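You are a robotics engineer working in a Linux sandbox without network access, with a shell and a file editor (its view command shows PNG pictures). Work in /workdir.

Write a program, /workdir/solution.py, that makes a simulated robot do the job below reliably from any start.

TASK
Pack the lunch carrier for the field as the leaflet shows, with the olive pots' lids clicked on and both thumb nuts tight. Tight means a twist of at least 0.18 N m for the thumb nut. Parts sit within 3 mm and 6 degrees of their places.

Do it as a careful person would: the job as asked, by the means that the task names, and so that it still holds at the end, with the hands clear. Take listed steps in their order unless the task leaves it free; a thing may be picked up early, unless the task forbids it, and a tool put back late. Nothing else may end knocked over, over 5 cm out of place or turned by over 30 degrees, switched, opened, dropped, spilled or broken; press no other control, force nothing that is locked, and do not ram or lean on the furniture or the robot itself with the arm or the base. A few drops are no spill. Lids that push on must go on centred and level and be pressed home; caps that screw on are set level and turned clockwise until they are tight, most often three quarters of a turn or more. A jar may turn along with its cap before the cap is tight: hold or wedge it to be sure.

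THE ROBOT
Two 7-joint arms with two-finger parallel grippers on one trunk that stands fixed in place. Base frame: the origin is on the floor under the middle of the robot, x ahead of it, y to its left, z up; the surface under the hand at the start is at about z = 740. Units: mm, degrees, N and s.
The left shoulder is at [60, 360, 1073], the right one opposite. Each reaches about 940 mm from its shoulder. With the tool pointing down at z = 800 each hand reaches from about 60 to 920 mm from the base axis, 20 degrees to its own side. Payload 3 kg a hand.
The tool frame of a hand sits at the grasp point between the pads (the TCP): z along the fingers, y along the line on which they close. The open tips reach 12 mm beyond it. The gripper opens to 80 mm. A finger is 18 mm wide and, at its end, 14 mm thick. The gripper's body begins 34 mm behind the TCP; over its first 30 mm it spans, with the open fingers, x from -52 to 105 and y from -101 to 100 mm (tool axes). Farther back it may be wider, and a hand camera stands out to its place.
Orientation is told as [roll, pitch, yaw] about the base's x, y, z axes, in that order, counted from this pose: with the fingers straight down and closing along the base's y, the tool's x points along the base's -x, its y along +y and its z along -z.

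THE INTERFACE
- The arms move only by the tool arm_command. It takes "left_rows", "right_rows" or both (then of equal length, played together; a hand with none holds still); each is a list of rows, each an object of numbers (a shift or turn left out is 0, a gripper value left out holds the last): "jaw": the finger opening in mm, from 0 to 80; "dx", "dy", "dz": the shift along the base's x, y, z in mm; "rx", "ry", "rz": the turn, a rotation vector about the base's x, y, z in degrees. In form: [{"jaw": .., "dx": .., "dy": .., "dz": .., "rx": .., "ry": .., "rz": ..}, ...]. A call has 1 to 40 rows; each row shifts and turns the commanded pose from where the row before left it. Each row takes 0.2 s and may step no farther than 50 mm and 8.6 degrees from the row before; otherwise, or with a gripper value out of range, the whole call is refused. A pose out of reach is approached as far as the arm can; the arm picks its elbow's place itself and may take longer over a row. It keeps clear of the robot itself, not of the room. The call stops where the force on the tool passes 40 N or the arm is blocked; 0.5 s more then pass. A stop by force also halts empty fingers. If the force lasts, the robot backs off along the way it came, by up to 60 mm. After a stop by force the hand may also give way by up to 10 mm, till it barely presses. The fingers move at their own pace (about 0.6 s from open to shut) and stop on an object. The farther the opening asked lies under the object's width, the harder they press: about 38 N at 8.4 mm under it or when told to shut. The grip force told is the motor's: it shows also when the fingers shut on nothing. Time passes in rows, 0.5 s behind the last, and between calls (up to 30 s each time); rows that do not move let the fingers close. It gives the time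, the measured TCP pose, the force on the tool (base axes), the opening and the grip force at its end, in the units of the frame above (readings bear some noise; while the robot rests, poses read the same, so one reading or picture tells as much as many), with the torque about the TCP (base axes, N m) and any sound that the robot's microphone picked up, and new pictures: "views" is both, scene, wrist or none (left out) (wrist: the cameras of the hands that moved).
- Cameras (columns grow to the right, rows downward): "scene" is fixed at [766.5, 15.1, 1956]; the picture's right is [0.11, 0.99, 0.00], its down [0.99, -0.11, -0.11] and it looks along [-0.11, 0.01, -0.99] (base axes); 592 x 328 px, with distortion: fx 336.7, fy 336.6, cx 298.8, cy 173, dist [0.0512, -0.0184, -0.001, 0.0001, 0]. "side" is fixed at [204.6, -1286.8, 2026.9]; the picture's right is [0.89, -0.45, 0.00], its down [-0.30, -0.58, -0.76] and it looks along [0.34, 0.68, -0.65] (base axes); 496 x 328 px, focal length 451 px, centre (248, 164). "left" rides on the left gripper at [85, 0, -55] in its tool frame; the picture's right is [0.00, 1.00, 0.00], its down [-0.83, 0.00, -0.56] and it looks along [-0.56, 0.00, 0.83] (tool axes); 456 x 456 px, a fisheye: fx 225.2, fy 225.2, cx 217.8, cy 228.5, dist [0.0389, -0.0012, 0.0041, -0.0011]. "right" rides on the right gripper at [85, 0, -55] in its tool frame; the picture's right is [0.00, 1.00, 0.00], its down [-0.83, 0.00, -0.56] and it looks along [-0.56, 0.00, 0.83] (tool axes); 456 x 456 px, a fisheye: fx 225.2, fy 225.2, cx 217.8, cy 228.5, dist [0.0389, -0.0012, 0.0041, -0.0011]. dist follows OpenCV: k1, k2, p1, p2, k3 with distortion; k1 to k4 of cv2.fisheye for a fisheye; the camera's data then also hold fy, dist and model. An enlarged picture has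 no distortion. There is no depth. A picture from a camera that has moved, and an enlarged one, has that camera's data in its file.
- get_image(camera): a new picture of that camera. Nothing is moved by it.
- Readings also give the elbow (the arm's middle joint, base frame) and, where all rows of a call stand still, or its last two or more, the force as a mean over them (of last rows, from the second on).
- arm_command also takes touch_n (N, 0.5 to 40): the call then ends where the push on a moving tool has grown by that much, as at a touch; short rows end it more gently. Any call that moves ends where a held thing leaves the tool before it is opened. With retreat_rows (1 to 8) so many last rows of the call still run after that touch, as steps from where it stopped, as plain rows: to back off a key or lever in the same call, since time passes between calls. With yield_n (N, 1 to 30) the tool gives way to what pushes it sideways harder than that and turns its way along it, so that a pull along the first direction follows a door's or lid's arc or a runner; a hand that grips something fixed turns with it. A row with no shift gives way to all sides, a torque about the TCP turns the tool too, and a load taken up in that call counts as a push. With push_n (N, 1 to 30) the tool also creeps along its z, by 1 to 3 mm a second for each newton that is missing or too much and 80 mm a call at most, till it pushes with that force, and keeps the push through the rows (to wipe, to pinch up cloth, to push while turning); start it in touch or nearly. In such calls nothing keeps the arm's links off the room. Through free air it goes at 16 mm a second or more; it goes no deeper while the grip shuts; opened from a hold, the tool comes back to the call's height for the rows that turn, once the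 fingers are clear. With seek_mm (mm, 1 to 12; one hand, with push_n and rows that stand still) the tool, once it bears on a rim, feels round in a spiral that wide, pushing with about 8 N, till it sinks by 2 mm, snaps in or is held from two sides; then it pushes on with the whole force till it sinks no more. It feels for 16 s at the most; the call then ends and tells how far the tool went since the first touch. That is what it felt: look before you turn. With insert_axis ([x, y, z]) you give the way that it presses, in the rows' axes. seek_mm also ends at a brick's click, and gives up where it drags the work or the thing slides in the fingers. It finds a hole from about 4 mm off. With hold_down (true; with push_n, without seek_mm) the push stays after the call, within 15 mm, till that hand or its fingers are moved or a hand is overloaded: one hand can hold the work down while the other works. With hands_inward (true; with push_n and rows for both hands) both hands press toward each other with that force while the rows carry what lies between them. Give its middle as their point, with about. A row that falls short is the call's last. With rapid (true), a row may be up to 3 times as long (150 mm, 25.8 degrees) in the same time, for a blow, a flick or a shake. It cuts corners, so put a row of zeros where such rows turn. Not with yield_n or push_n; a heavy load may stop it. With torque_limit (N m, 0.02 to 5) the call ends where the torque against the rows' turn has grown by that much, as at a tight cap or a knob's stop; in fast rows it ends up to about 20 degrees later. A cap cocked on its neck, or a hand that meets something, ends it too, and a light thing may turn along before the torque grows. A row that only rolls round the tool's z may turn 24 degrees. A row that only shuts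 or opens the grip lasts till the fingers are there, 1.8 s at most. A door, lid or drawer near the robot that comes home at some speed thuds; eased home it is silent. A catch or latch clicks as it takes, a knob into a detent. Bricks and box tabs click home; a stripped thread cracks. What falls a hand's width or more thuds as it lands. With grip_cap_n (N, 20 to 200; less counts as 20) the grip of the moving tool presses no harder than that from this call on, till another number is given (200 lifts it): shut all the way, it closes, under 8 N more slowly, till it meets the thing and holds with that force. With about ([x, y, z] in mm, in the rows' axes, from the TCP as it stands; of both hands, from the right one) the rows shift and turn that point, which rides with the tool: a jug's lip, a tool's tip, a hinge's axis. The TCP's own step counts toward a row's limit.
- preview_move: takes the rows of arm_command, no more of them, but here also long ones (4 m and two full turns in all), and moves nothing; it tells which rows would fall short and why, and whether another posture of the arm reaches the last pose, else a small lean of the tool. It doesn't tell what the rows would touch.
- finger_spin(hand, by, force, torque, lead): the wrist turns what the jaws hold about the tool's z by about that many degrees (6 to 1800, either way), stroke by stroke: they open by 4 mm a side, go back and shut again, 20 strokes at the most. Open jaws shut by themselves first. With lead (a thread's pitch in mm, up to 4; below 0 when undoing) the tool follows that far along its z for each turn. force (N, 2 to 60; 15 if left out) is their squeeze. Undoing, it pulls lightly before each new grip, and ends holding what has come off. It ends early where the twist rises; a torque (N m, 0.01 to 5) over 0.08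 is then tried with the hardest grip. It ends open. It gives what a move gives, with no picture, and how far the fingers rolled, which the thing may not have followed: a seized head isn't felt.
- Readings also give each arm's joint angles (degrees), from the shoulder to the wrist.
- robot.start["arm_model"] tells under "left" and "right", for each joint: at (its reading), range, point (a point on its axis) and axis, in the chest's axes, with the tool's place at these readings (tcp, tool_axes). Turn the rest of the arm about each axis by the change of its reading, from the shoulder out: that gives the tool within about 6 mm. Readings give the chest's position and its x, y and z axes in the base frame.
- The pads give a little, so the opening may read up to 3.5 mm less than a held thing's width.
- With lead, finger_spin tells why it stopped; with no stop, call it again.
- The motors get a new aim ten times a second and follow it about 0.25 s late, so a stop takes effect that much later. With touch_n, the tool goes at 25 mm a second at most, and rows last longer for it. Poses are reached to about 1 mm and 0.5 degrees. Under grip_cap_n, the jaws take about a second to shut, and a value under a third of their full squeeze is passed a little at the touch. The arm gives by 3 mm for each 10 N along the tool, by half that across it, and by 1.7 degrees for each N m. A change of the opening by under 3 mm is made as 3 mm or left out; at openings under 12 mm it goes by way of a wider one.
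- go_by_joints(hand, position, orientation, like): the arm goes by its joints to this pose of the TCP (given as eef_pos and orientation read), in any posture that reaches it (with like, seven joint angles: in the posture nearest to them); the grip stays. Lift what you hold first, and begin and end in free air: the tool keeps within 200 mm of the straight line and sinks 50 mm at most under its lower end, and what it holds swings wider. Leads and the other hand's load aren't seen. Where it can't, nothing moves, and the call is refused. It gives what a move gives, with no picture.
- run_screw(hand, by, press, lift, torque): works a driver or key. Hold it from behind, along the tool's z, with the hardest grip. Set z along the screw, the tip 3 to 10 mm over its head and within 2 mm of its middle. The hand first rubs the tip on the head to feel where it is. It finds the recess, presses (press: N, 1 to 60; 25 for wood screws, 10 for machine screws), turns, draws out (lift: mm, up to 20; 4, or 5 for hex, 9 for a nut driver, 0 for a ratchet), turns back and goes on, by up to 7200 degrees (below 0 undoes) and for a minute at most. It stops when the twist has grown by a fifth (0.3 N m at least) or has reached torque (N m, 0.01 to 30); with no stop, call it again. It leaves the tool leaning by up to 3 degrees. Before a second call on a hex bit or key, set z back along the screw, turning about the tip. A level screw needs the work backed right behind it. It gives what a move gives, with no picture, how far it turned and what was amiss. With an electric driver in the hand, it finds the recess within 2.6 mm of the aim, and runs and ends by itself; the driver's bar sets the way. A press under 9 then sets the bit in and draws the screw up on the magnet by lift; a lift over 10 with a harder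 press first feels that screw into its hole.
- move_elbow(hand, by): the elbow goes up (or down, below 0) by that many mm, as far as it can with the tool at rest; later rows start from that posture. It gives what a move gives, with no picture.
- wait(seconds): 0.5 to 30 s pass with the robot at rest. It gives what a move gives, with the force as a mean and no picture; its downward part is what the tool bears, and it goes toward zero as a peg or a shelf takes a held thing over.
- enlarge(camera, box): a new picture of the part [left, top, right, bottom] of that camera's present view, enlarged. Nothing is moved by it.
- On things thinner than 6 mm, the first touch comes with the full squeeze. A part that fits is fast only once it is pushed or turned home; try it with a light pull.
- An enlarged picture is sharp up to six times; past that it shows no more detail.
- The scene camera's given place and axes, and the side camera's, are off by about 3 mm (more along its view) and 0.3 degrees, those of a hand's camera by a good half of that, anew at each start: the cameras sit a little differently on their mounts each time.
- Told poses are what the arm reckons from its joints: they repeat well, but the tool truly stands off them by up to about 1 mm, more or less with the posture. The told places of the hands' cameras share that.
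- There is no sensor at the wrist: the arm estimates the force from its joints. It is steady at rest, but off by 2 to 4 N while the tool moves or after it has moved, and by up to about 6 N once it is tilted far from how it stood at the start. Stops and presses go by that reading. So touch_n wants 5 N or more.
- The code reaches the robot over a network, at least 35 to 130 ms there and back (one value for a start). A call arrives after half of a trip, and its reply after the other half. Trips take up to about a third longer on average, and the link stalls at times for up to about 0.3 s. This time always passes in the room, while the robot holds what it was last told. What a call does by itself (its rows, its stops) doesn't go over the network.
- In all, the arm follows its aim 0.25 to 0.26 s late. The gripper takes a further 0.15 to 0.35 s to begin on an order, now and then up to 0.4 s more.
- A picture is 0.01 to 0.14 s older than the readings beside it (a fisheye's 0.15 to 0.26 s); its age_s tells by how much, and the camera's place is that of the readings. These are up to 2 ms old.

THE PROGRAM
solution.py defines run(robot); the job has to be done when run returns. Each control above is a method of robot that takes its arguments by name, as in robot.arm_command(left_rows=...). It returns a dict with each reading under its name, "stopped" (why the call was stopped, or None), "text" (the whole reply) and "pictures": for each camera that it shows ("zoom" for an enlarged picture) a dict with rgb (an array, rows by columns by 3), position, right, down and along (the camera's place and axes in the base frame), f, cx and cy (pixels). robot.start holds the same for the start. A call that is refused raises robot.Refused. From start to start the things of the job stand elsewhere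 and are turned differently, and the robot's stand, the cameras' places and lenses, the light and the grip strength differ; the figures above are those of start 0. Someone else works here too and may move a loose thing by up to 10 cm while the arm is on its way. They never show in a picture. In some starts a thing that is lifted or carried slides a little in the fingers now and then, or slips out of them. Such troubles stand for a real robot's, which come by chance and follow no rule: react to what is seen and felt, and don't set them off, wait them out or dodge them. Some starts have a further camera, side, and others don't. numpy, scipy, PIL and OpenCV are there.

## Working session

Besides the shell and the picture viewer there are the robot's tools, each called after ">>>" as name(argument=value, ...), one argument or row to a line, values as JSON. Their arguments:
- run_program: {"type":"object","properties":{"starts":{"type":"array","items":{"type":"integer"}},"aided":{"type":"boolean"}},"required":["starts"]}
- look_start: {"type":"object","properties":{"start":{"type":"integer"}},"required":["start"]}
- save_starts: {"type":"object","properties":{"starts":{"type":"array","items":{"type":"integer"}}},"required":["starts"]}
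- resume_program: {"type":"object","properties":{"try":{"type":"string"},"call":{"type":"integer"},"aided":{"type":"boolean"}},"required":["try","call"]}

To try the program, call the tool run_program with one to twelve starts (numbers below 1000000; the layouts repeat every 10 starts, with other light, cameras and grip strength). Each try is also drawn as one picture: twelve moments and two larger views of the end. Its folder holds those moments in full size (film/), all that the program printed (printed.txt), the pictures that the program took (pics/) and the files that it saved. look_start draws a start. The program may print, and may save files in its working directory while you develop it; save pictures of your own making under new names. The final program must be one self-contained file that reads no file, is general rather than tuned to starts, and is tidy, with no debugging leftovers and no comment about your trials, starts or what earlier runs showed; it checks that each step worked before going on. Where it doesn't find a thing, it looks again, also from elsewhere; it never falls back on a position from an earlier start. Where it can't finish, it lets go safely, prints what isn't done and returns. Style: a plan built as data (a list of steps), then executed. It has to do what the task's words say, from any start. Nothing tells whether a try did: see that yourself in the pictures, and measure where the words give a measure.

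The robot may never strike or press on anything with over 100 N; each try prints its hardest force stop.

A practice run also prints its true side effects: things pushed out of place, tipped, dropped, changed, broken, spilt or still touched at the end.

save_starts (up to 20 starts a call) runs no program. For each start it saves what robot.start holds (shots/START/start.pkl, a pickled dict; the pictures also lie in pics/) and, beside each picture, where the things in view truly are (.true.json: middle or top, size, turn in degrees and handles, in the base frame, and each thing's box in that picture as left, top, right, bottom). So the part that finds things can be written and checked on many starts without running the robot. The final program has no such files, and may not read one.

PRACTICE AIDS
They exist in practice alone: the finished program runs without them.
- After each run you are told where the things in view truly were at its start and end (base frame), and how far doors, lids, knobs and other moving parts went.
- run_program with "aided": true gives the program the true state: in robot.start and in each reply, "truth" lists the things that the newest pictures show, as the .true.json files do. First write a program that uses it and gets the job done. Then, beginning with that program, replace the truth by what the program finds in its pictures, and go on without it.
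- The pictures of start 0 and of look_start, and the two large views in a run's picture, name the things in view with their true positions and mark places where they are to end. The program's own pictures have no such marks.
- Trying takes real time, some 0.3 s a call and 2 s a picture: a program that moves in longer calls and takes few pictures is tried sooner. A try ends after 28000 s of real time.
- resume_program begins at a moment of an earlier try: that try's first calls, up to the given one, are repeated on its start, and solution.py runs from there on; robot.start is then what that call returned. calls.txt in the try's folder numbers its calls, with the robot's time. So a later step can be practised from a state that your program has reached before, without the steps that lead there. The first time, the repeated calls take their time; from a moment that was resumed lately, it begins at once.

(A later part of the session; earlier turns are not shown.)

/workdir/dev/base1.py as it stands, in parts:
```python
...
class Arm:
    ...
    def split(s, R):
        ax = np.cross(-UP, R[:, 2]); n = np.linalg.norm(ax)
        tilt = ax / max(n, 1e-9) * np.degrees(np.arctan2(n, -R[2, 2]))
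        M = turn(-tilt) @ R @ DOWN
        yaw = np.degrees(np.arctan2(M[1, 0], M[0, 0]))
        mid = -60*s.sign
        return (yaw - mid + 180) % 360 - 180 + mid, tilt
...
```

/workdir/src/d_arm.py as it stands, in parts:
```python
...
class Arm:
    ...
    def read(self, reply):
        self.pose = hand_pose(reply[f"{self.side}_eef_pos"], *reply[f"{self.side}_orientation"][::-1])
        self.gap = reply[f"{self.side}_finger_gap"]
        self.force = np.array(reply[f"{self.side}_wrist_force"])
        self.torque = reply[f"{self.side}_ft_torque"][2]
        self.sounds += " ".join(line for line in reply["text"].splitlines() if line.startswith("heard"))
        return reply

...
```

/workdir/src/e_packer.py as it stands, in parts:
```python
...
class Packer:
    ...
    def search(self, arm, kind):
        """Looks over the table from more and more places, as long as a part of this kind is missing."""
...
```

>>> run_program(
  starts=[28,33,37,40,41,42,43,44,45,46,47,49],
  aided=true,
)

```text
start 28: the program ran to its end; ended at 3148 s after 1166 calls; force stops 0; side effects: none; picture: runs/031_start28/film.png
truly, at the start (base frame, mm): carrier frame middle [810.0, 20.0, 835.0], turned -90.0 degrees; red lunch tin middle [850.0, 239.0, 767.0], turned -105.0 degrees; stuffed pepper middle [581.0, 349.0, 759.0], turned -68.0 degrees; stuffed pepper middle [685.0, 327.0, 759.0], turned -92.0 degrees; stuffed pepper middle [642.0, 201.0, 759.0], turned -18.0 degrees; stuffed pepper middle [656.0, 118.0, 759.0], turned -3.0 degrees; blue lunch tin middle [815.0, -180.0, 767.0], turned -90.0 degrees; olive pot middle [620.0, -189.0, 754.0], turned -116.0 degrees; olive pot middle [693.0, -177.0, 754.0], turned -92.0 degrees; cream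 lunch tin middle [854.0, 439.0, 767.0], turned -1.0 degrees; sesame bread ring middle [630.0, -59.0, 752.0], turned -105.0 degrees; carrier lid middle [812.0, -395.0, 751.0], turned -92.0 degrees; carrier handle middle [707.0, 122.0, 761.0], turned -91.0 degrees; olive pot lid middle [584.0, -268.0, 745.0], turned -89.0 degrees; olive pot lid middle [675.0, -272.0, 745.0], turned -81.0 degrees; thumb nut middle [604.0, -370.0, 746.0], turned -114.0 degrees
truly, at the end (base frame, mm): carrier frame middle [771.0, 4.0, 835.0], turned -88.0 degrees; red lunch tin middle [770.0, 4.0, 772.0], turned -88.0 degrees; stuffed pepper middle [796.0, 30.0, 771.0], turned -27.0 degrees; stuffed pepper middle [797.0, -22.0, 771.0], turned -11.0 degrees; blue lunch tin middle [771.0, 3.0, 822.0], turned -88.0 degrees; olive pot middle [772.0, -29.0, 816.0], turned -110.0 degrees; olive pot middle [770.0, 33.0, 816.0], turned -56.0 degrees; cream lunch tin middle [772.0, 4.0, 872.0], turned -89.0 degrees; sesame bread ring middle [772.0, 4.0, 864.0], turned -108.0 degrees; carrier lid middle [772.0, 4.0, 906.0], turned -51.0 degrees; carrier handle middle [771.0, 3.0, 938.0], turned -89.0 degrees; olive pot lid middle [772.0, -29.0, 828.0], turned -78.0 degrees; olive pot lid middle [770.0, 33.0, 828.0], turned -59.0 degrees; thumb nut middle [773.0, -75.0, 928.0], turned -100.0 degrees; thumb nut middle [769.0, 83.0, 928.0], turned -46.0 degrees
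put blue tin: the blue tin has left the fingers
tighten left nut: the nut doesn't get tight
tighten left nut: the nut doesn't get tight
tighten left nut: the nut doesn't get tight
calls 1166 real 4230 clock 3147.6

start 33: the program ran to its end; ended at 2288 s after 947 calls; force stops 0; side effects: none; picture: runs/031_start33/film.png
truly, at the start (base frame, mm): carrier frame middle [810.0, 20.0, 835.0], turned -90.0 degrees; red lunch tin middle [816.0, 222.0, 767.0], turned -88.0 degrees; stuffed pepper middle [666.0, 391.0, 759.0], turned -69.0 degrees; stuffed pepper middle [604.0, 282.0, 759.0], turned -31.0 degrees; stuffed pepper middle [696.0, 285.0, 759.0], turned -55.0 degrees; stuffed pepper middle [610.0, 135.0, 759.0], turned -61.0 degrees; blue lunch tin middle [819.0, -182.0, 767.0], turned -88.0 degrees; olive pot middle [620.0, -208.0, 754.0], turned -96.0 degrees; olive pot middle [697.0, -189.0, 754.0], turned -96.0 degrees; cream lunch tin middle [815.0, 455.0, 767.0], turned 8.0 degrees; sesame bread ring middle [658.0, -61.0, 752.0], turned -60.0 degrees; carrier lid middle [838.0, -392.0, 751.0], turned -87.0 degrees; carrier handle middle [683.0, 135.0, 761.0], turned -95.0 degrees; olive pot lid middle [603.0, -310.0, 745.0], turned -98.0 degrees; olive pot lid middle [684.0, -292.0, 745.0], turned -83.0 degrees; thumb nut middle [637.0, -426.0, 746.0], turned -122.0 degrees
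truly, at the end (base frame, mm): carrier frame middle [779.0, 4.0, 835.0], turned -91.0 degrees; red lunch tin middle [779.0, 4.0, 772.0], turned -91.0 degrees; stuffed pepper middle [754.0, 32.0, 771.0], turned -100.0 degrees; stuffed pepper middle [753.0, -21.0, 771.0], turned 15.0 degrees; stuffed pepper middle [806.0, 30.0, 771.0], turned -72.0 degrees; blue lunch tin middle [779.0, 4.0, 822.0], turned -92.0 degrees; olive pot middle [779.0, -27.0, 816.0], turned -81.0 degrees; cream lunch tin middle [780.0, 4.0, 872.0], turned -91.0 degrees; carrier lid middle [781.0, 4.0, 906.0], turned -49.0 degrees; carrier handle middle [779.0, 5.0, 938.0], turned -92.0 degrees; olive pot lid middle [779.0, -27.0, 828.0], turned -80.0 degrees; olive pot lid middle [780.0, 35.0, 828.0], turned -54.0 degrees; thumb nut middle [781.0, 83.0, 928.0], turned -76.0 degrees; thumb nut middle [778.0, -75.0, 928.0], turned -74.0 degrees
t near right pepper: the pepper has left the fingers
put near right pepper: the pepper meets nothing in its seat
put right pot: the olive pot has left the fingers
put handle: the handle has been moved
calls 947 real 2608 clock 2288.4

start 37: the program ran to its end; ended at 1916 s after 799 calls; force stops 0; side effects: none; picture: runs/031_start37/film.png
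truly, at the start (base frame, mm): carrier frame middle [810.0, 20.0, 835.0], turned -90.0 degrees; red lunch tin middle [826.0, 219.0, 767.0], turned -89.0 degrees; stuffed pepper middle [625.0, 384.0, 759.0], turned -108.0 degrees; stuffed pepper middle [616.0, 295.0, 759.0], turned -65.0 degrees; stuffed pepper middle [632.0, 211.0, 759.0], turned -38.0 degrees; stuffed pepper middle [588.0, 98.0, 759.0], turned -7.0 degrees; blue lunch tin middle [830.0, -180.0, 767.0], turned -90.0 degrees; olive pot middle [626.0, -202.0, 754.0], turned -94.0 degrees; olive pot middle [700.0, -191.0, 754.0], turned -84.0 degrees; cream lunch tin middle [836.0, 402.0, 767.0], turned -6.0 degrees; sesame bread ring middle [617.0, -82.0, 752.0], turned -108.0 degrees; carrier lid middle [819.0, -391.0, 751.0], turned -98.0 degrees; carrier handle middle [700.0, 151.0, 761.0], turned -89.0 degrees; olive pot lid middle [620.0, -291.0, 745.0], turned -92.0 degrees; olive pot lid middle [700.0, -280.0, 745.0], turned -90.0 degrees; thumb nut middle [654.0, -414.0, 746.0], turned -87.0 degrees
truly, at the end (base frame, mm): carrier frame middle [779.0, 3.0, 835.0], turned -89.0 degrees; red lunch tin middle [778.0, 3.0, 772.0], turned -89.0 degrees; stuffed pepper middle [753.0, 29.0, 771.0], turned -136.0 degrees; stuffed pepper middle [754.0, -23.0, 771.0], turned -89.0 degrees; stuffed pepper middle [806.0, 30.0, 771.0], turned -59.0 degrees; stuffed pepper middle [805.0, -22.0, 771.0], turned -10.0 degrees; blue lunch tin middle [779.0, 3.0, 822.0], turned -89.0 degrees; olive pot middle [780.0, -28.0, 816.0], turned -88.0 degrees; olive pot middle [779.0, 33.0, 816.0], turned -49.0 degrees; cream lunch tin middle [779.0, 3.0, 872.0], turned -89.0 degrees; sesame bread ring middle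 [781.0, 3.0, 864.0], turned -107.0 degrees; carrier lid middle [780.0, 2.0, 906.0], turned -56.0 degrees; carrier handle middle [778.0, 2.0, 938.0], turned -89.0 degrees; olive pot lid middle [780.0, -28.0, 828.0], turned -76.0 degrees; olive pot lid middle [779.0, 33.0, 828.0], turned -49.0 degrees; thumb nut middle [778.0, 82.0, 928.0], turned -51.0 degrees
put far left pepper: the pepper has been moved
calls 799 real 2247 clock 1916.2

start 40: the program ran to its end; ended at 2782 s after 1054 calls; force stops 0; side effects: none; picture: runs/031_start40/film.png
truly, at the start (base frame, mm): carrier frame middle [810.0, 20.0, 835.0], turned -90.0 degrees; red lunch tin middle [911.0, 245.0, 767.0], turned -75.0 degrees; stuffed pepper middle [596.0, 341.0, 759.0], turned -81.0 degrees; stuffed pepper middle [594.0, 273.0, 759.0], turned -66.0 degrees; stuffed pepper middle [615.0, 200.0, 759.0], turned -50.0 degrees; stuffed pepper middle [697.0, 73.0, 759.0], turned -11.0 degrees; blue lunch tin middle [819.0, -183.0, 767.0], turned -94.0 degrees; olive pot middle [623.0, -159.0, 754.0], turned -91.0 degrees; olive pot middle [705.0, -142.0, 754.0], turned -98.0 degrees; cream lunch tin middle [784.0, 453.0, 767.0], turned 1.0 degrees; sesame bread ring middle [639.0, -29.0, 752.0], turned -78.0 degrees; carrier lid middle [821.0, -373.0, 751.0], turned -99.0 degrees; carrier handle middle [741.0, 219.0, 761.0], turned -64.0 degrees; olive pot lid middle [605.0, -294.0, 745.0], turned -93.0 degrees; olive pot lid middle [688.0, -289.0, 745.0], turned -112.0 degrees; thumb nut middle [607.0, -391.0, 746.0], turned -78.0 degrees
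truly, at the end (base frame, mm): carrier frame middle [782.0, 1.0, 835.0], turned -94.0 degrees; red lunch tin middle [782.0, 1.0, 772.0], turned -94.0 degrees; stuffed pepper middle [757.0, 28.0, 771.0], turned -109.0 degrees; stuffed pepper middle [755.0, -22.0, 771.0], turned -90.0 degrees; stuffed pepper middle [809.0, 26.0, 771.0], turned -64.0 degrees; stuffed pepper middle [806.0, -26.0, 771.0], turned -19.0 degrees; blue lunch tin middle [782.0, 1.0, 822.0], turned -94.0 degrees; olive pot middle [780.0, -31.0, 816.0], turned -91.0 degrees; olive pot middle [783.0, 32.0, 816.0], turned -93.0 degrees; cream lunch tin middle [783.0, 1.0, 872.0], turned -94.0 degrees; sesame bread ring middle [783.0, 1.0, 864.0], turned -93.0 degrees; carrier lid middle [783.0, 1.0, 906.0], turned -63.0 degrees; carrier handle middle [782.0, 0.0, 938.0], turned -94.0 degrees; olive pot lid middle [780.0, -31.0, 828.0], turned -83.0 degrees; olive pot lid middle [783.0, 32.0, 828.0], turned -95.0 degrees; thumb nut middle [787.0, 80.0, 928.0], turned -32.0 degrees
put right pot: the olive pot has been moved
tighten right nut: the nut doesn't get tight
tighten right nut: the nut doesn't get tight
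calls 1054 real 3571 clock 2782.2

start 41: the program ran to its end; ended at 4542 s after 1774 calls; force stops 0; side effects: none; picture: runs/031_start41/film.png
truly, at the start (base frame, mm): carrier frame middle [792.0, 19.0, 835.0], turned -90.0 degrees; red lunch tin middle [891.0, 228.0, 767.0], turned -90.0 degrees; stuffed pepper middle [709.0, 301.0, 759.0], turned -55.0 degrees; stuffed pepper middle [635.0, 285.0, 759.0], turned -104.0 degrees; stuffed pepper middle [582.0, 211.0, 759.0], turned -40.0 degrees; stuffed pepper middle [634.0, 97.0, 759.0], turned -32.0 degrees; blue lunch tin middle [819.0, -190.0, 767.0], turned -90.0 degrees; olive pot middle [635.0, -177.0, 754.0], turned -87.0 degrees; olive pot middle [704.0, -181.0, 754.0], turned -94.0 degrees; cream lunch tin middle [806.0, 446.0, 767.0], turned 20.0 degrees; sesame bread ring middle [646.0, -71.0, 752.0], turned -86.0 degrees; carrier lid middle [854.0, -396.0, 751.0], turned -79.0 degrees; carrier handle middle [700.0, 140.0, 761.0], turned -90.0 degrees; olive pot lid middle [611.0, -271.0, 745.0], turned -55.0 degrees; olive pot lid middle [703.0, -259.0, 745.0], turned -94.0 degrees; thumb nut middle [607.0, -344.0, 746.0], turned -110.0 degrees
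truly, at the end (base frame, mm): carrier frame middle [768.0, 0.0, 835.0], turned -94.0 degrees; red lunch tin middle [767.0, -1.0, 772.0], turned -94.0 degrees; stuffed pepper middle [795.0, 23.0, 771.0], turned -53.0 degrees; stuffed pepper middle [791.0, -28.0, 771.0], turned -70.0 degrees; blue lunch tin middle [767.0, -1.0, 822.0], turned -94.0 degrees; olive pot middle [765.0, -31.0, 816.0], turned -100.0 degrees; olive pot middle [768.0, 30.0, 816.0], turned -57.0 degrees; cream lunch tin middle [768.0, -1.0, 872.0], turned -94.0 degrees; sesame bread ring middle [768.0, -2.0, 864.0], turned -90.0 degrees; carrier lid middle [768.0, -2.0, 906.0], turned -32.0 degrees; carrier handle middle [768.0, 0.0, 938.0], turned -94.0 degrees; olive pot lid middle [765.0, -31.0, 828.0], turned -78.0 degrees; olive pot lid middle [768.0, 30.0, 828.0], turned -78.0 degrees; thumb nut middle [774.0, 79.0, 928.0], turned -96.0 degrees; thumb nut middle [762.0, -79.0, 928.0], turned -104.0 degrees
he nut doesn't get tight
tighten left nut: the nut doesn't get tight
tighten left nut: the nut doesn't get tight
tighten left nut: the nut doesn't get tight
tighten left nut: the nut doesn't get tight
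calls 1774 real 6134 clock 4542.0

start 42: the program ran to its end; ended at 1943 s after 815 calls; force stops 0; side effects: none; picture: runs/031_start42/film.png
truly, at the start (base frame, mm): carrier frame middle [810.0, 20.0, 835.0], turned -90.0 degrees; red lunch tin middle [852.0, 233.0, 767.0], turned -81.0 degrees; stuffed pepper middle [609.0, 353.0, 759.0], turned -105.0 degrees; stuffed pepper middle [620.0, 273.0, 759.0], turned -85.0 degrees; stuffed pepper middle [611.0, 205.0, 759.0], turned -53.0 degrees; stuffed pepper middle [591.0, 97.0, 759.0], turned -62.0 degrees; blue lunch tin middle [821.0, -187.0, 767.0], turned -95.0 degrees; olive pot middle [598.0, -140.0, 754.0], turned -92.0 degrees; olive pot middle [667.0, -187.0, 754.0], turned -102.0 degrees; cream lunch tin middle [800.0, 452.0, 767.0], turned 24.0 degrees; sesame bread ring middle [618.0, -17.0, 752.0], turned -77.0 degrees; carrier lid middle [832.0, -388.0, 751.0], turned -102.0 degrees; carrier handle middle [710.0, 165.0, 761.0], turned -95.0 degrees; olive pot lid middle [585.0, -273.0, 745.0], turned -94.0 degrees; olive pot lid middle [667.0, -280.0, 745.0], turned -76.0 degrees; thumb nut middle [614.0, -369.0, 746.0], turned -107.0 degrees
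truly, at the end (base frame, mm): carrier frame middle [778.0, 3.0, 835.0], turned -92.0 degrees; red lunch tin middle [778.0, 2.0, 772.0], turned -92.0 degrees; stuffed pepper middle [753.0, 30.0, 771.0], turned -133.0 degrees; stuffed pepper middle [751.0, -22.0, 771.0], turned -106.0 degrees; stuffed pepper middle [806.0, 28.0, 771.0], turned -65.0 degrees; stuffed pepper middle [803.0, -24.0, 771.0], turned -64.0 degrees; blue lunch tin middle [778.0, 3.0, 822.0], turned -92.0 degrees; olive pot middle [777.0, -29.0, 816.0], turned -94.0 degrees; olive pot middle [779.0, 32.0, 816.0], turned -90.0 degrees; cream lunch tin middle [779.0, 3.0, 872.0], turned -92.0 degrees; sesame bread ring middle [779.0, 2.0, 864.0], turned -68.0 degrees; carrier lid middle [780.0, 4.0, 906.0], turned -64.0 degrees; carrier handle middle [778.0, 2.0, 938.0], turned -92.0 degrees; olive pot lid middle [779.0, 32.0, 828.0], turned -76.0 degrees; olive pot lid middle [777.0, -29.0, 828.0], turned -57.0 degrees; thumb nut middle [781.0, 82.0, 928.0], turned -76.0 degrees
put left pot's lid: the pot lid has been moved
calls 815 real 2234 clock 1942.6

start 43: the program ran to its end; ended at 2191 s after 932 calls; force stops 0; side effects: none; picture: runs/031_start43/film.png
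truly, at the start (base frame, mm): carrier frame middle [810.0, 20.0, 835.0], turned -90.0 degrees; red lunch tin middle [816.0, 222.0, 767.0], turned -88.0 degrees; stuffed pepper middle [666.0, 391.0, 759.0], turned -69.0 degrees; stuffed pepper middle [604.0, 282.0, 759.0], turned -31.0 degrees; stuffed pepper middle [696.0, 285.0, 759.0], turned -55.0 degrees; stuffed pepper middle [610.0, 135.0, 759.0], turned -61.0 degrees; blue lunch tin middle [819.0, -182.0, 767.0], turned -88.0 degrees; olive pot middle [620.0, -208.0, 754.0], turned -96.0 degrees; olive pot middle [697.0, -189.0, 754.0], turned -96.0 degrees; cream lunch tin middle [815.0, 455.0, 767.0], turned 8.0 degrees; sesame bread ring middle [658.0, -61.0, 752.0], turned -60.0 degrees; carrier lid middle [838.0, -392.0, 751.0], turned -87.0 degrees; carrier handle middle [683.0, 135.0, 761.0], turned -95.0 degrees; olive pot lid middle [603.0, -310.0, 745.0], turned -98.0 degrees; olive pot lid middle [684.0, -292.0, 745.0], turned -83.0 degrees; thumb nut middle [637.0, -426.0, 746.0], turned -122.0 degrees
truly, at the end (base frame, mm): carrier frame middle [779.0, 4.0, 835.0], turned -89.0 degrees; red lunch tin middle [779.0, 4.0, 772.0], turned -88.0 degrees; stuffed pepper middle [752.0, 30.0, 771.0], turned -97.0 degrees; stuffed pepper middle [754.0, -22.0, 771.0], turned -54.0 degrees; stuffed pepper middle [805.0, 32.0, 771.0], turned -74.0 degrees; stuffed pepper middle [806.0, -20.0, 771.0], turned -64.0 degrees; blue lunch tin middle [779.0, 4.0, 822.0], turned -88.0 degrees; olive pot middle [780.0, -27.0, 816.0], turned -91.0 degrees; olive pot middle [777.0, 34.0, 816.0], turned -88.0 degrees; cream lunch tin middle [779.0, 4.0, 872.0], turned -89.0 degrees; sesame bread ring middle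 [780.0, 4.0, 864.0], turned -60.0 degrees; carrier lid middle [779.0, 5.0, 906.0], turned -46.0 degrees; carrier handle middle [778.0, 4.0, 938.0], turned -89.0 degrees; olive pot lid middle [780.0, -27.0, 828.0], turned 65.0 degrees; olive pot lid middle [777.0, 34.0, 828.0], turned -49.0 degrees; thumb nut middle [777.0, 83.0, 928.0], turned -74.0 degrees
put right pot's lid: the pot lid doesn't stay in its place
calls 932 real 2492 clock 2190.8

start 44: the program ran to its end; ended at 1965 s after 807 calls; force stops 0; side effects: none; picture: runs/031_start44/film.png
truly, at the start (base frame, mm): carrier frame middle [811.0, 20.0, 835.0], turned -92.0 degrees; red lunch tin middle [803.0, 230.0, 767.0], turned -89.0 degrees; stuffed pepper middle [644.0, 360.0, 759.0], turned -63.0 degrees; stuffed pepper middle [606.0, 291.0, 759.0], turned -78.0 degrees; stuffed pepper middle [624.0, 222.0, 759.0], turned -23.0 degrees; stuffed pepper middle [606.0, 144.0, 759.0], turned -30.0 degrees; blue lunch tin middle [819.0, -191.0, 767.0], turned -88.0 degrees; olive pot middle [601.0, -173.0, 754.0], turned -62.0 degrees; olive pot middle [700.0, -204.0, 754.0], turned -83.0 degrees; cream lunch tin middle [797.0, 435.0, 767.0], turned -16.0 degrees; sesame bread ring middle [654.0, -45.0, 752.0], turned -117.0 degrees; carrier lid middle [819.0, -373.0, 751.0], turned -88.0 degrees; carrier handle middle [687.0, 176.0, 761.0], turned -93.0 degrees; olive pot lid middle [592.0, -314.0, 745.0], turned -94.0 degrees; olive pot lid middle [703.0, -291.0, 745.0], turned -93.0 degrees; thumb nut middle [715.0, -421.0, 746.0], turned -88.0 degrees
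truly, at the end (base frame, mm): carrier frame middle [780.0, 5.0, 835.0], turned -91.0 degrees; red lunch tin middle [780.0, 6.0, 772.0], turned -91.0 degrees; stuffed pepper middle [756.0, 32.0, 771.0], turned -89.0 degrees; stuffed pepper middle [755.0, -20.0, 771.0], turned -99.0 degrees; stuffed pepper middle [808.0, 32.0, 771.0], turned -34.0 degrees; stuffed pepper middle [807.0, -20.0, 771.0], turned -36.0 degrees; blue lunch tin middle [780.0, 5.0, 822.0], turned -91.0 degrees; olive pot middle [780.0, -26.0, 816.0], turned -58.0 degrees; olive pot middle [779.0, 36.0, 816.0], turned -67.0 degrees; cream lunch tin middle [781.0, 5.0, 872.0], turned -91.0 degrees; sesame bread ring middle [782.0, 5.0, 864.0], turned -114.0 degrees; carrier lid middle [782.0, 6.0, 906.0], turned -48.0 degrees; carrier handle middle [780.0, 5.0, 938.0], turned -91.0 degrees; olive pot lid middle [780.0, -26.0, 828.0], turned -74.0 degrees; olive pot lid middle [779.0, 36.0, 828.0], turned -66.0 degrees; thumb nut middle [781.0, 84.0, 928.0], turned -53.0 degrees

calls 807 real 2270 clock 1965.1

start 45: the program ran to its end; ended at 3302 s after 1190 calls; force stops 0; side effects: none; picture: runs/031_start45/film.png
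truly, at the start (base frame, mm): carrier frame middle [810.0, 20.0, 835.0], turned -90.0 degrees; red lunch tin middle [846.0, 258.0, 767.0], turned -85.0 degrees; stuffed pepper middle [630.0, 368.0, 759.0], turned -96.0 degrees; stuffed pepper middle [600.0, 299.0, 759.0], turned -102.0 degrees; stuffed pepper middle [692.0, 299.0, 759.0], turned -72.0 degrees; stuffed pepper middle [630.0, 137.0, 759.0], turned -48.0 degrees; blue lunch tin middle [848.0, -185.0, 767.0], turned -88.0 degrees; olive pot middle [631.0, -198.0, 754.0], turned -91.0 degrees; olive pot middle [732.0, -204.0, 754.0], turned -107.0 degrees; cream lunch tin middle [789.0, 454.0, 767.0], turned 10.0 degrees; sesame bread ring middle [660.0, -50.0, 752.0], turned -105.0 degrees; carrier lid middle [802.0, -393.0, 751.0], turned -89.0 degrees; carrier handle middle [700.0, 131.0, 761.0], turned -81.0 degrees; olive pot lid middle [599.0, -290.0, 745.0], turned -99.0 degrees; olive pot lid middle [688.0, -298.0, 745.0], turned -89.0 degrees; thumb nut middle [635.0, -412.0, 746.0], turned -109.0 degrees
truly, at the end (base frame, mm): carrier frame middle [767.0, 1.0, 835.0], turned -91.0 degrees; red lunch tin middle [767.0, 1.0, 772.0], turned -90.0 degrees; stuffed pepper middle [742.0, 25.0, 771.0], turned -120.0 degrees; stuffed pepper middle [741.0, -26.0, 771.0], turned -126.0 degrees; stuffed pepper middle [793.0, 27.0, 771.0], turned -91.0 degrees; stuffed pepper middle [794.0, -24.0, 771.0], turned -53.0 degrees; blue lunch tin middle [767.0, 0.0, 822.0], turned -90.0 degrees; olive pot middle [767.0, -30.0, 816.0], turned -81.0 degrees; olive pot middle [766.0, 31.0, 816.0], turned -92.0 degrees; cream lunch tin middle [767.0, 0.0, 872.0], turned -90.0 degrees; sesame bread ring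 middle [767.0, -1.0, 864.0], turned -100.0 degrees; carrier lid middle [767.0, -1.0, 906.0], turned -44.0 degrees; carrier handle middle [767.0, 0.0, 938.0], turned -91.0 degrees; olive pot lid middle [767.0, -30.0, 828.0], turned -80.0 degrees; olive pot lid middle [766.0, 31.0, 828.0], turned -64.0 degrees; thumb nut middle [768.0, 80.0, 928.0], turned -97.0 degrees
tighten left nut: the nut doesn't get tight
tighten left nut: the nut doesn't get tight
tighten left nut: the nut doesn't get tight
tighten left nut: the nut doesn't get tight
calls 1190 real 4311 clock 3302.3

start 46: the program ran to its end; ended at 1972 s after 806 calls; force stops 0; side effects: none; picture: runs/031_start46/film.png
truly, at the start (base frame, mm): carrier frame middle [810.0, 20.0, 835.0], turned -90.0 degrees; red lunch tin middle [823.0, 232.0, 767.0], turned -88.0 degrees; stuffed pepper middle [689.0, 281.0, 759.0], turned -82.0 degrees; stuffed pepper middle [598.0, 270.0, 759.0], turned -71.0 degrees; stuffed pepper middle [592.0, 199.0, 759.0], turned -43.0 degrees; stuffed pepper middle [601.0, 98.0, 759.0], turned -9.0 degrees; blue lunch tin middle [851.0, -192.0, 767.0], turned -89.0 degrees; olive pot middle [604.0, -209.0, 754.0], turned -86.0 degrees; olive pot middle [700.0, -206.0, 754.0], turned -87.0 degrees; cream lunch tin middle [859.0, 417.0, 767.0], turned 3.0 degrees; sesame bread ring middle [634.0, -65.0, 752.0], turned -72.0 degrees; carrier lid middle [824.0, -415.0, 751.0], turned -99.0 degrees; carrier handle middle [699.0, 127.0, 761.0], turned -78.0 degrees; olive pot lid middle [615.0, -280.0, 745.0], turned -90.0 degrees; olive pot lid middle [704.0, -290.0, 745.0], turned -83.0 degrees; thumb nut middle [696.0, -414.0, 746.0], turned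 -97.0 degrees
truly, at the end (base frame, mm): carrier frame middle [779.0, 6.0, 835.0], turned -92.0 degrees; red lunch tin middle [778.0, 5.0, 772.0], turned -92.0 degrees; stuffed pepper middle [752.0, -19.0, 771.0], turned -110.0 degrees; blue lunch tin middle [779.0, 5.0, 822.0], turned -92.0 degrees; olive pot middle [778.0, -27.0, 816.0], turned -79.0 degrees; olive pot middle [780.0, 36.0, 816.0], turned -73.0 degrees; cream lunch tin middle [780.0, 5.0, 872.0], turned -92.0 degrees; sesame bread ring middle [781.0, 6.0, 864.0], turned -74.0 degrees; carrier lid middle [780.0, 6.0, 906.0], turned -61.0 degrees; carrier handle middle [779.0, 5.0, 938.0], turned -92.0 degrees; olive pot lid middle [778.0, -27.0, 828.0], turned -77.0 degrees; olive pot lid middle [780.0, 36.0, 828.0], turned -64.0 degrees; thumb nut middle [782.0, 84.0, 928.0], turned -64.0 degrees; thumb nut middle [776.0, -73.0, 928.0], turned -76.0 degrees
put right pot: the olive pot has been moved
calls 806 real 2295 clock 1972.0

start 47: the program ran to its end; ended at 4423 s after 1631 calls; force stops 0; side effects: none; picture: runs/031_start47/film.png
truly, at the start (base frame, mm): carrier frame middle [810.0, 20.0, 835.0], turned -90.0 degrees; red lunch tin middle [826.0, 219.0, 767.0], turned -89.0 degrees; stuffed pepper middle [625.0, 384.0, 759.0], turned -108.0 degrees; stuffed pepper middle [616.0, 295.0, 759.0], turned -65.0 degrees; stuffed pepper middle [632.0, 211.0, 759.0], turned -38.0 degrees; stuffed pepper middle [588.0, 98.0, 759.0], turned -7.0 degrees; blue lunch tin middle [830.0, -180.0, 767.0], turned -90.0 degrees; olive pot middle [626.0, -202.0, 754.0], turned -94.0 degrees; olive pot middle [700.0, -191.0, 754.0], turned -84.0 degrees; cream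 lunch tin middle [836.0, 402.0, 767.0], turned -6.0 degrees; sesame bread ring middle [617.0, -82.0, 752.0], turned -108.0 degrees; carrier lid middle [819.0, -391.0, 751.0], turned -98.0 degrees; carrier handle middle [700.0, 151.0, 761.0], turned -89.0 degrees; olive pot lid middle [620.0, -291.0, 745.0], turned -92.0 degrees; olive pot lid middle [700.0, -280.0, 745.0], turned -90.0 degrees; thumb nut middle [654.0, -414.0, 746.0], turned -87.0 degrees
truly, at the end (base frame, mm): carrier frame middle [818.0, 9.0, 835.0], turned -107.0 degrees; red lunch tin middle [819.0, 8.0, 772.0], turned -107.0 degrees; stuffed pepper middle [802.0, 40.0, 771.0], turned -154.0 degrees; stuffed pepper middle [788.0, -9.0, 771.0], turned -107.0 degrees; stuffed pepper middle [853.0, 26.0, 771.0], turned -64.0 degrees; stuffed pepper middle [840.0, -23.0, 771.0], turned -27.0 degrees; blue lunch tin middle [818.0, 8.0, 822.0], turned -107.0 degrees; olive pot middle [810.0, -22.0, 816.0], turned -107.0 degrees; olive pot middle [827.0, 38.0, 816.0], turned -66.0 degrees; cream lunch tin middle [818.0, 8.0, 872.0], turned -107.0 degrees; sesame bread ring middle [818.0, 9.0, 864.0], turned -124.0 degrees; carrier lid middle [818.0, 10.0, 906.0], turned -74.0 degrees; carrier handle middle [818.0, 9.0, 938.0], turned -107.0 degrees; olive pot lid middle [810.0, -22.0, 828.0], turned -93.0 degrees; olive pot lid middle [827.0, 38.0, 828.0], turned -67.0 degrees; thumb nut middle [841.0, 84.0, 933.0], turned -29.0 degrees
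hing is in the way
tighten left nut: something is in the way
tighten left nut: something is in the way
tighten left nut: something is in the way
gave up on: tighten left nut
Not done: tighten left nut
calls 1631 real 6301 clock 4422.8

start 49: the program ran to its end; ended at 4385 s after 1543 calls; force stops 0; side effects: none; picture: runs/031_start49/film.png
truly, at the start (base frame, mm): carrier frame middle [824.0, 20.0, 835.0], turned -91.0 degrees; red lunch tin middle [830.0, 220.0, 767.0], turned -90.0 degrees; stuffed pepper middle [616.0, 360.0, 759.0], turned -78.0 degrees; stuffed pepper middle [586.0, 289.0, 759.0], turned -58.0 degrees; stuffed pepper middle [587.0, 206.0, 759.0], turned -29.0 degrees; stuffed pepper middle [592.0, 106.0, 759.0], turned -55.0 degrees; blue lunch tin middle [823.0, -191.0, 767.0], turned -92.0 degrees; olive pot middle [594.0, -184.0, 754.0], turned -66.0 degrees; olive pot middle [687.0, -193.0, 754.0], turned -96.0 degrees; cream lunch tin middle [847.0, 437.0, 767.0], turned 34.0 degrees; sesame bread ring middle [661.0, -37.0, 752.0], turned -75.0 degrees; carrier lid middle [842.0, -400.0, 751.0], turned -83.0 degrees; carrier handle middle [694.0, 163.0, 761.0], turned -77.0 degrees; olive pot lid middle [600.0, -293.0, 745.0], turned -57.0 degrees; olive pot lid middle [692.0, -267.0, 745.0], turned -93.0 degrees; thumb nut middle [645.0, -375.0, 746.0], turned -105.0 degrees
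truly, at the end (base frame, mm): carrier frame middle [805.0, 14.0, 835.0], turned -95.0 degrees; red lunch tin middle [805.0, 14.0, 772.0], turned -95.0 degrees; stuffed pepper middle [782.0, 44.0, 771.0], turned -107.0 degrees; stuffed pepper middle [778.0, -10.0, 771.0], turned -87.0 degrees; stuffed pepper middle [836.0, 41.0, 771.0], turned -43.0 degrees; stuffed pepper middle [833.0, -12.0, 771.0], turned -63.0 degrees; blue lunch tin middle [805.0, 14.0, 822.0], turned -94.0 degrees; olive pot middle [803.0, -16.0, 816.0], turned -64.0 degrees; olive pot middle [806.0, 45.0, 816.0], turned -83.0 degrees; cream lunch tin middle [805.0, 14.0, 872.0], turned -94.0 degrees; sesame bread ring middle [806.0, 15.0, 864.0], turned -82.0 degrees; carrier lid middle [805.0, 15.0, 906.0], turned -57.0 degrees; carrier handle middle [805.0, 13.0, 938.0], turned -95.0 degrees; olive pot lid middle [803.0, -16.0, 828.0], turned -44.0 degrees; olive pot lid middle [806.0, 45.0, 828.0], turned -75.0 degrees; thumb nut middle [812.0, 92.0, 928.0], turned -80.0 degrees
ut doesn't get tight
tighten right nut: the nut doesn't get tight
tighten right nut: the nut doesn't get tight
tighten right nut: the nut doesn't get tight
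tighten right nut: the nut doesn't get tight
calls 1543 real 6287 clock 4384.7
```

```bash
cd /workdir; for r in runs/031_*; do echo -n "${r: -2} grip $(grep -h -o -E 'finger_force: [0-9.]+' $r/texts.txt | cut -d' ' -f2 | sort -n | tail -1): "; awk '/^== tighten/{printf " | "} /TORQUE/{printf "%d ", $2*100}' $r/dbg.txt | python3 -c "
import sys
print(' | '.join(' '.join(p.split()[:11])+(f' ..{len(p.split())} last {p.split()[-1]}' if len(p.split())>11 else '') for p in sys.stdin.read().split('|')[1:]))"; done; ls -la tmp/spots.pkl
```

```text
28 grip 38.7: 1 41 | 4 1 14 -2 -3 1 1 2 1 3 -1 ..49 last 24
33 grip 43.0: 0 12 2 34 | -2 4 3 32
37 grip 39.7: -1 1 27 | 1 0 35
40 grip 36.8: -1 -2 1 2 3 2 -1 9 11 8 11 ..30 last 23 | 3 0 3 34
41 grip 34.7: -2 1 30 | -1 1 2 -15 -7 -10 -11 -8 -9 -6 8 ..75 last 22
42 grip 44.8: -1 2 30 | 3 1 38
43 grip 35.7: 0 0 45 | 1 -1 25
44 grip 43.9: 1 2 54 | -1 -8 28
45 grip 43.8: 2 2 33 | 0 1 -4 -2 5 2 4 5 9 4 4 ..52 last 26
46 grip 32.7: 1 5 -1 42 | -1 -1 -3 27
47 grip 35.0: -1 2 2 -10 -12 -6 -12 -11 -21 -9 -12 ..106 last 23 | 
49 grip 33.9: 1 0 18 8 10 10 6 3 7 0 -1 ..101 last 26 | 0 -1 43ls: cannot access 'tmp/spots.pkl': No such file or directory
```

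```bash
cd /workdir && kill -- -$(cat /tmp/bash_jobs.1000/445b7358b924/pid); cat > dev/tq.py <<'E'
import re,sys
run,step,skip,n=sys.argv[1],sys.argv[2],int(sys.argv[3]),int(sys.argv[4])
D=open(f'/workdir/runs/{run}/dbg.txt').read(); c0=int(re.search(rf'== tighten {step} nut \(call (\d+)',D)[1])
B=re.split(r'\n(?=#\d+ )',open(f'/workdir/runs/{run}/texts.txt').read()); g=lambda k,b:(re.search(k+r': (.*)',b) or [0,''])[1].replace(', ',',')
B=[b for b in B if int(b.split()[0][1:])>c0]
for b in B[skip:skip+n]:
    h=b.split('\n')[0]; m=re.search(r"'rz': ([-\d.]+)\}, (\w+)",h)
    print(h.split()[0], 'SPIN '+g('fingers rolled',b) if 'spin' in h else f'rz{m[1]} j{m[2]}'.replace('jNone',''), g(step+'_eef_pos',b), g(step+'_orientation',b), 'F',g(step+'_wrist_force',b),'T',g(step+'_ft_torque',b),g(step+'_finger_gap',b),g('stopped',b)[:60],g('heard',b))
E
python3 dev/tq.py 031_start45 left 48 44; grep -A400 "== tighten left" runs/031_start45/dbg.txt | grep "fit thumb" | head -14 | cut -c1-190 | tail -8
```

```text
#798 rz-8.0  [780.9,81.6,939.9] [0.0,-0.3,-101.0] F [1.2,-0.8,-0.1] T [-0.02,0.26,0.0] 24.4  
#799 rz0 j39 [780.9,81.7,939.9] [0.0,-0.3,-101.0] F [1.5,-0.4,-0.4] T [-0.02,0.27,0.0] 39.3  
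#800 rz55.9  [780.8,81.4,938.6] [-0.1,0.0,-44.9] F [0.6,-1.0,-0.2] T [-0.05,0.15,0.08] 39.3  
#801 SPIN 96.0 [779.7,81.7,938.5] [0.0,0.2,-141.1] F [1.6,-0.1,0.4] T [0.0,0.18,-0.02] 40.5  
#802 rz96.0  [781.3,81.7,938.9] [-0.1,-0.1,-45.0] F [-0.4,-0.4,-0.4] T [-0.06,0.07,-0.09] 40.5  
#803 SPIN 96.0 [780.1,81.8,938.8] [0.0,0.1,-141.0] F [-0.6,-1.8,-0.5] T [0.16,0.03,-0.02] 39.7  
#804 rz95.9  [781.7,82.1,938.4] [0.0,-0.5,-45.1] F [-0.3,-1.3,0.8] T [0.0,0.06,-0.09] 39.7  
#805 SPIN 96.0 [780.6,81.9,937.9] [0.3,0.2,-141.1] F [0.3,-0.2,-0.3] T [-0.01,0.18,0.03] 39.7  
#806 rz48.0  [780.6,81.5,939.9] [0.0,0.0,-93.2] F [-0.5,-1.3,-1.3] T [0.03,-0.01,0.02] 39.7  
#808 rz0 j0 [780.7,81.6,939.8] [0.0,0.0,-93.3] F [-0.2,-1.0,-0.8] T [0.02,0.0,0.05] 24.4  
#809 rz-8.0  [780.5,81.6,939.8] [0.0,0.0,-101.0] F [1.0,-2.4,1.1] T [0.03,0.25,0.11] 24.4  
#810 rz0 j39 [780.5,81.7,939.8] [0.0,0.0,-101.0] F [1.2,-1.9,1.1] T [0.05,0.24,0.1] 39.3  
#811 rz55.9  [781.9,81.6,938.8] [0.0,0.0,-45.2] F [0.0,-2.0,-0.5] T [0.13,0.06,-0.04] 39.3  
#812 SPIN 96.0 [780.3,80.5,938.3] [0.0,0.2,-141.3] F [-0.4,-0.6,-0.3] T [0.03,0.21,0.09] 40.7  
#813 rz96.2  [781.9,82.1,938.2] [-0.1,-0.2,-45.1] F [0.0,-1.4,-0.2] T [0.18,0.11,-0.06] 40.7  
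#814 SPIN 96.0 [781.0,82.4,937.9] [0.0,-0.1,-141.0] F [0.1,-1.5,-0.2] T [-0.08,0.17,0.18] 39.7  
#815 rz95.9  [781.1,82.1,937.8] [0.0,0.2,-45.1] F [1.1,-1.1,-0.2] T [-0.06,0.11,0.07] 39.7  
#816 SPIN 72.0 [780.5,83.1,937.6] [0.2,0.1,-62.0] F [1.0,-1.5,1.1] T [0.04,0.14,0.05] 39.7 the twist at the wrist rose to the torque asked for 
#817 rz-31.1  [781.5,81.9,937.9] [-0.2,0.0,-93.4] F [1.1,-1.4,0.4] T [-0.04,0.19,-0.09] 39.7  
#819 rz0 j0 [781.4,82.0,938.0] [-0.3,0.0,-93.4] F [0.6,-0.9,1.2] T [-0.05,0.16,-0.11] 25.8  
#820 rz-8.0  [781.0,82.6,938.0] [0.1,0.2,-101.1] F [3.6,-0.5,-0.4] T [-0.01,0.15,-0.08] 25.0  
#821 rz0 j39 [780.7,81.0,937.9] [0.1,0.2,-101.1] F [0.3,-1.0,-0.3] T [0.06,0.09,-0.04] 39.9  
#822 rz56.0  [780.6,82.2,937.7] [0.1,-0.3,-45.3] F [0.0,-1.8,0.6] T [0.0,0.03,-0.09] 39.9  
#823 SPIN 21.0 [780.7,82.3,937.7] [0.1,-0.2,-69.5] F [1.0,-2.0,1.2] T [0.13,0.18,0.01] 41.2 the twist at the wrist rose to the torque asked for 
#824 rz-23.6  [780.2,81.4,937.4] [0.1,-0.1,-92.8] F [0.9,-1.2,0.0] T [0.0,0.22,0.01] 41.2  
#826 rz0 j0 [780.3,81.5,937.4] [0.2,-0.1,-92.8] F [0.9,-1.6,0.4] T [0.05,0.14,0.01] 25.8  
#827 rz-8.0  [780.5,82.1,937.4] [0.1,0.0,-101.0] F [-0.6,-1.3,1.2] T [-0.03,0.08,-0.07] 25.2  
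#828 rz0 j41 [780.5,82.2,937.4] [0.1,0.0,-101.0] F [-0.4,-1.3,1.0] T [-0.05,0.11,-0.05] 41.2  
#829 rz55.9  [780.7,80.4,937.5] [0.0,0.1,-45.1] F [-0.2,-1.5,0.8] T [0.02,0.02,0.04] 41.2  
#830 SPIN 21.0 [781.1,80.7,937.6] [0.1,0.1,-70.1] F [1.2,-2.1,-0.9] T [0.18,0.19,0.05] 41.2 the twist at the wrist rose to the torque asked for 
#831 rz-23.0  [780.2,81.4,937.4] [0.1,0.2,-93.4] F [0.0,-1.0,0.6] T [-0.01,0.06,0.04] 41.2  
#833 rz0 j0 [780.2,81.3,937.3] [0.0,0.2,-93.4] F [-0.1,-0.9,0.6] T [-0.01,0.07,0.03] 25.8  
#834 rz-8.0  [780.2,81.9,937.3] [0.0,0.3,-101.0] F [1.1,-2.0,0.7] T [0.07,0.22,0.13] 25.2  
#835 rz0 j41 [780.6,81.0,937.3] [0.0,0.3,-101.0] F [1.0,-1.4,0.1] T [-0.01,0.2,0.08] 41.4  
#836 rz55.9  [780.0,81.8,938.5] [0.1,-0.4,-45.5] F [-0.5,-1.0,0.1] T [-0.09,-0.11,-0.03] 41.4  
#837 SPIN 21.0 [780.2,82.5,938.7] [0.1,-0.4,-72.4] F [1.5,-0.2,-0.1] T [0.0,0.25,0.08] 41.4 the twist at the wrist rose to the torque asked for 
#838 rz-20.7  [780.7,81.3,937.7] [-0.2,0.1,-93.1] F [-0.4,-0.7,0.6] T [-0.02,0.03,0.05] 41.4  
#840 rz0 j0 [780.7,81.5,937.8] [-0.2,0.1,-93.1] F [-0.1,-1.0,0.7] T [0.06,0.09,0.02] 26.0  
#841 rz-8.0  [780.6,81.8,937.8] [0.1,0.3,-101.1] F [1.5,-1.7,0.3] T [0.05,0.16,0.04] 25.4  
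#842 rz0 j41 [780.6,81.8,937.9] [0.1,0.3,-101.1] F [1.7,-1.5,0.2] T [0.05,0.18,0.02] 41.4  
#843 rz56.0  [779.5,81.4,937.4] [0.0,-0.3,-45.1] F [0.2,-0.5,0.1] T [-0.08,0.14,-0.02] 41.4  
#844 SPIN 22.0 [779.7,81.9,937.4] [0.1,-0.2,-71.5] F [1.4,-0.7,-0.2] T [-0.1,0.24,0.01] 41.2 the twist at the wrist rose to the torque asked for 
#845 rz-21.6  [779.6,81.2,937.5] [0.0,-0.1,-92.8] F [0.3,-1.1,-0.3] T [-0.05,0.11,-0.01] 41.2  
#847 rz0 j0 [779.5,81.2,937.6] [0.0,-0.1,-92.8] F [-0.4,-0.8,0.2] T [-0.06,0.1,-0.02] 26.0  
  #788 p159 fit thumb nut 0.81 at [781.3  81.7 923.1] yaw -93.1 d [ 0.46 -0.92 -0.6 ] | err [ 0.3 -0.3  0.1] yaw -29.0 tilt 0 || frame [778.0, 3.0] -92.0
  #796 p160 fit thumb nut 0.77 at [780.8  81.4 922.5] yaw -93.1 d [ 0.31 -0.5  -0.56] | err [-0.2 -0.6 -0.5] yaw 62.0 tilt 0 || frame [777.0, 3.0] -92.0
  #807 p161 fit thumb nut 0.75 at [781.   81.8 921.9] yaw -93.1 d [-0.4   0.16 -0.63] | err [-0.  -0.2 -0.1] yaw 151.0 tilt 0 || frame [777.0, 3.0] -93.0
  #818 p162 fit thumb nut 0.82 at [780.4  81.6 921. ] yaw -93.1 d [ 0.29 -0.54 -0.91] | err [ 0.4 -0.4 -1. ] yaw -85.0 tilt 0 || frame [777.0, 3.0] -92.0
  #825 p163 fit thumb nut 0.81 at [780.5  81.4 921.3] yaw -93.1 d [0.11 0.06 0.26] | err [ 0.5 -0.6 -0.7] yaw -87.0 tilt 0 || frame [777.0, 3.0] -92.0
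  #832 p164 fit thumb nut 0.79 at [780.2  81.8 921.3] yaw -93.1 d [-0.35 -0.23  0.02] | err [ 0.2 -0.2 -0.7] yaw -88.0 tilt 0 || frame [777.0, 3.0] -92.0
  #839 p165 fit thumb nut 0.80 at [779.9  81.6 921.2] yaw -93.1 d [ 0.21 -0.37 -0.06] | err [-0.1 -0.4 -0.8] yaw -88.0 tilt 0 || frame [776.0, 3.0] -92.0
  #846 p166 fit thumb nut 0.76 at [779.5  81.4 921.5] yaw -93.1 d [ 0.21 -0.31  0.26] | err [ 0.5 -0.6 -0.5] yaw -88.0 tilt 0 || frame [776.0, 3.0] -92.0
```

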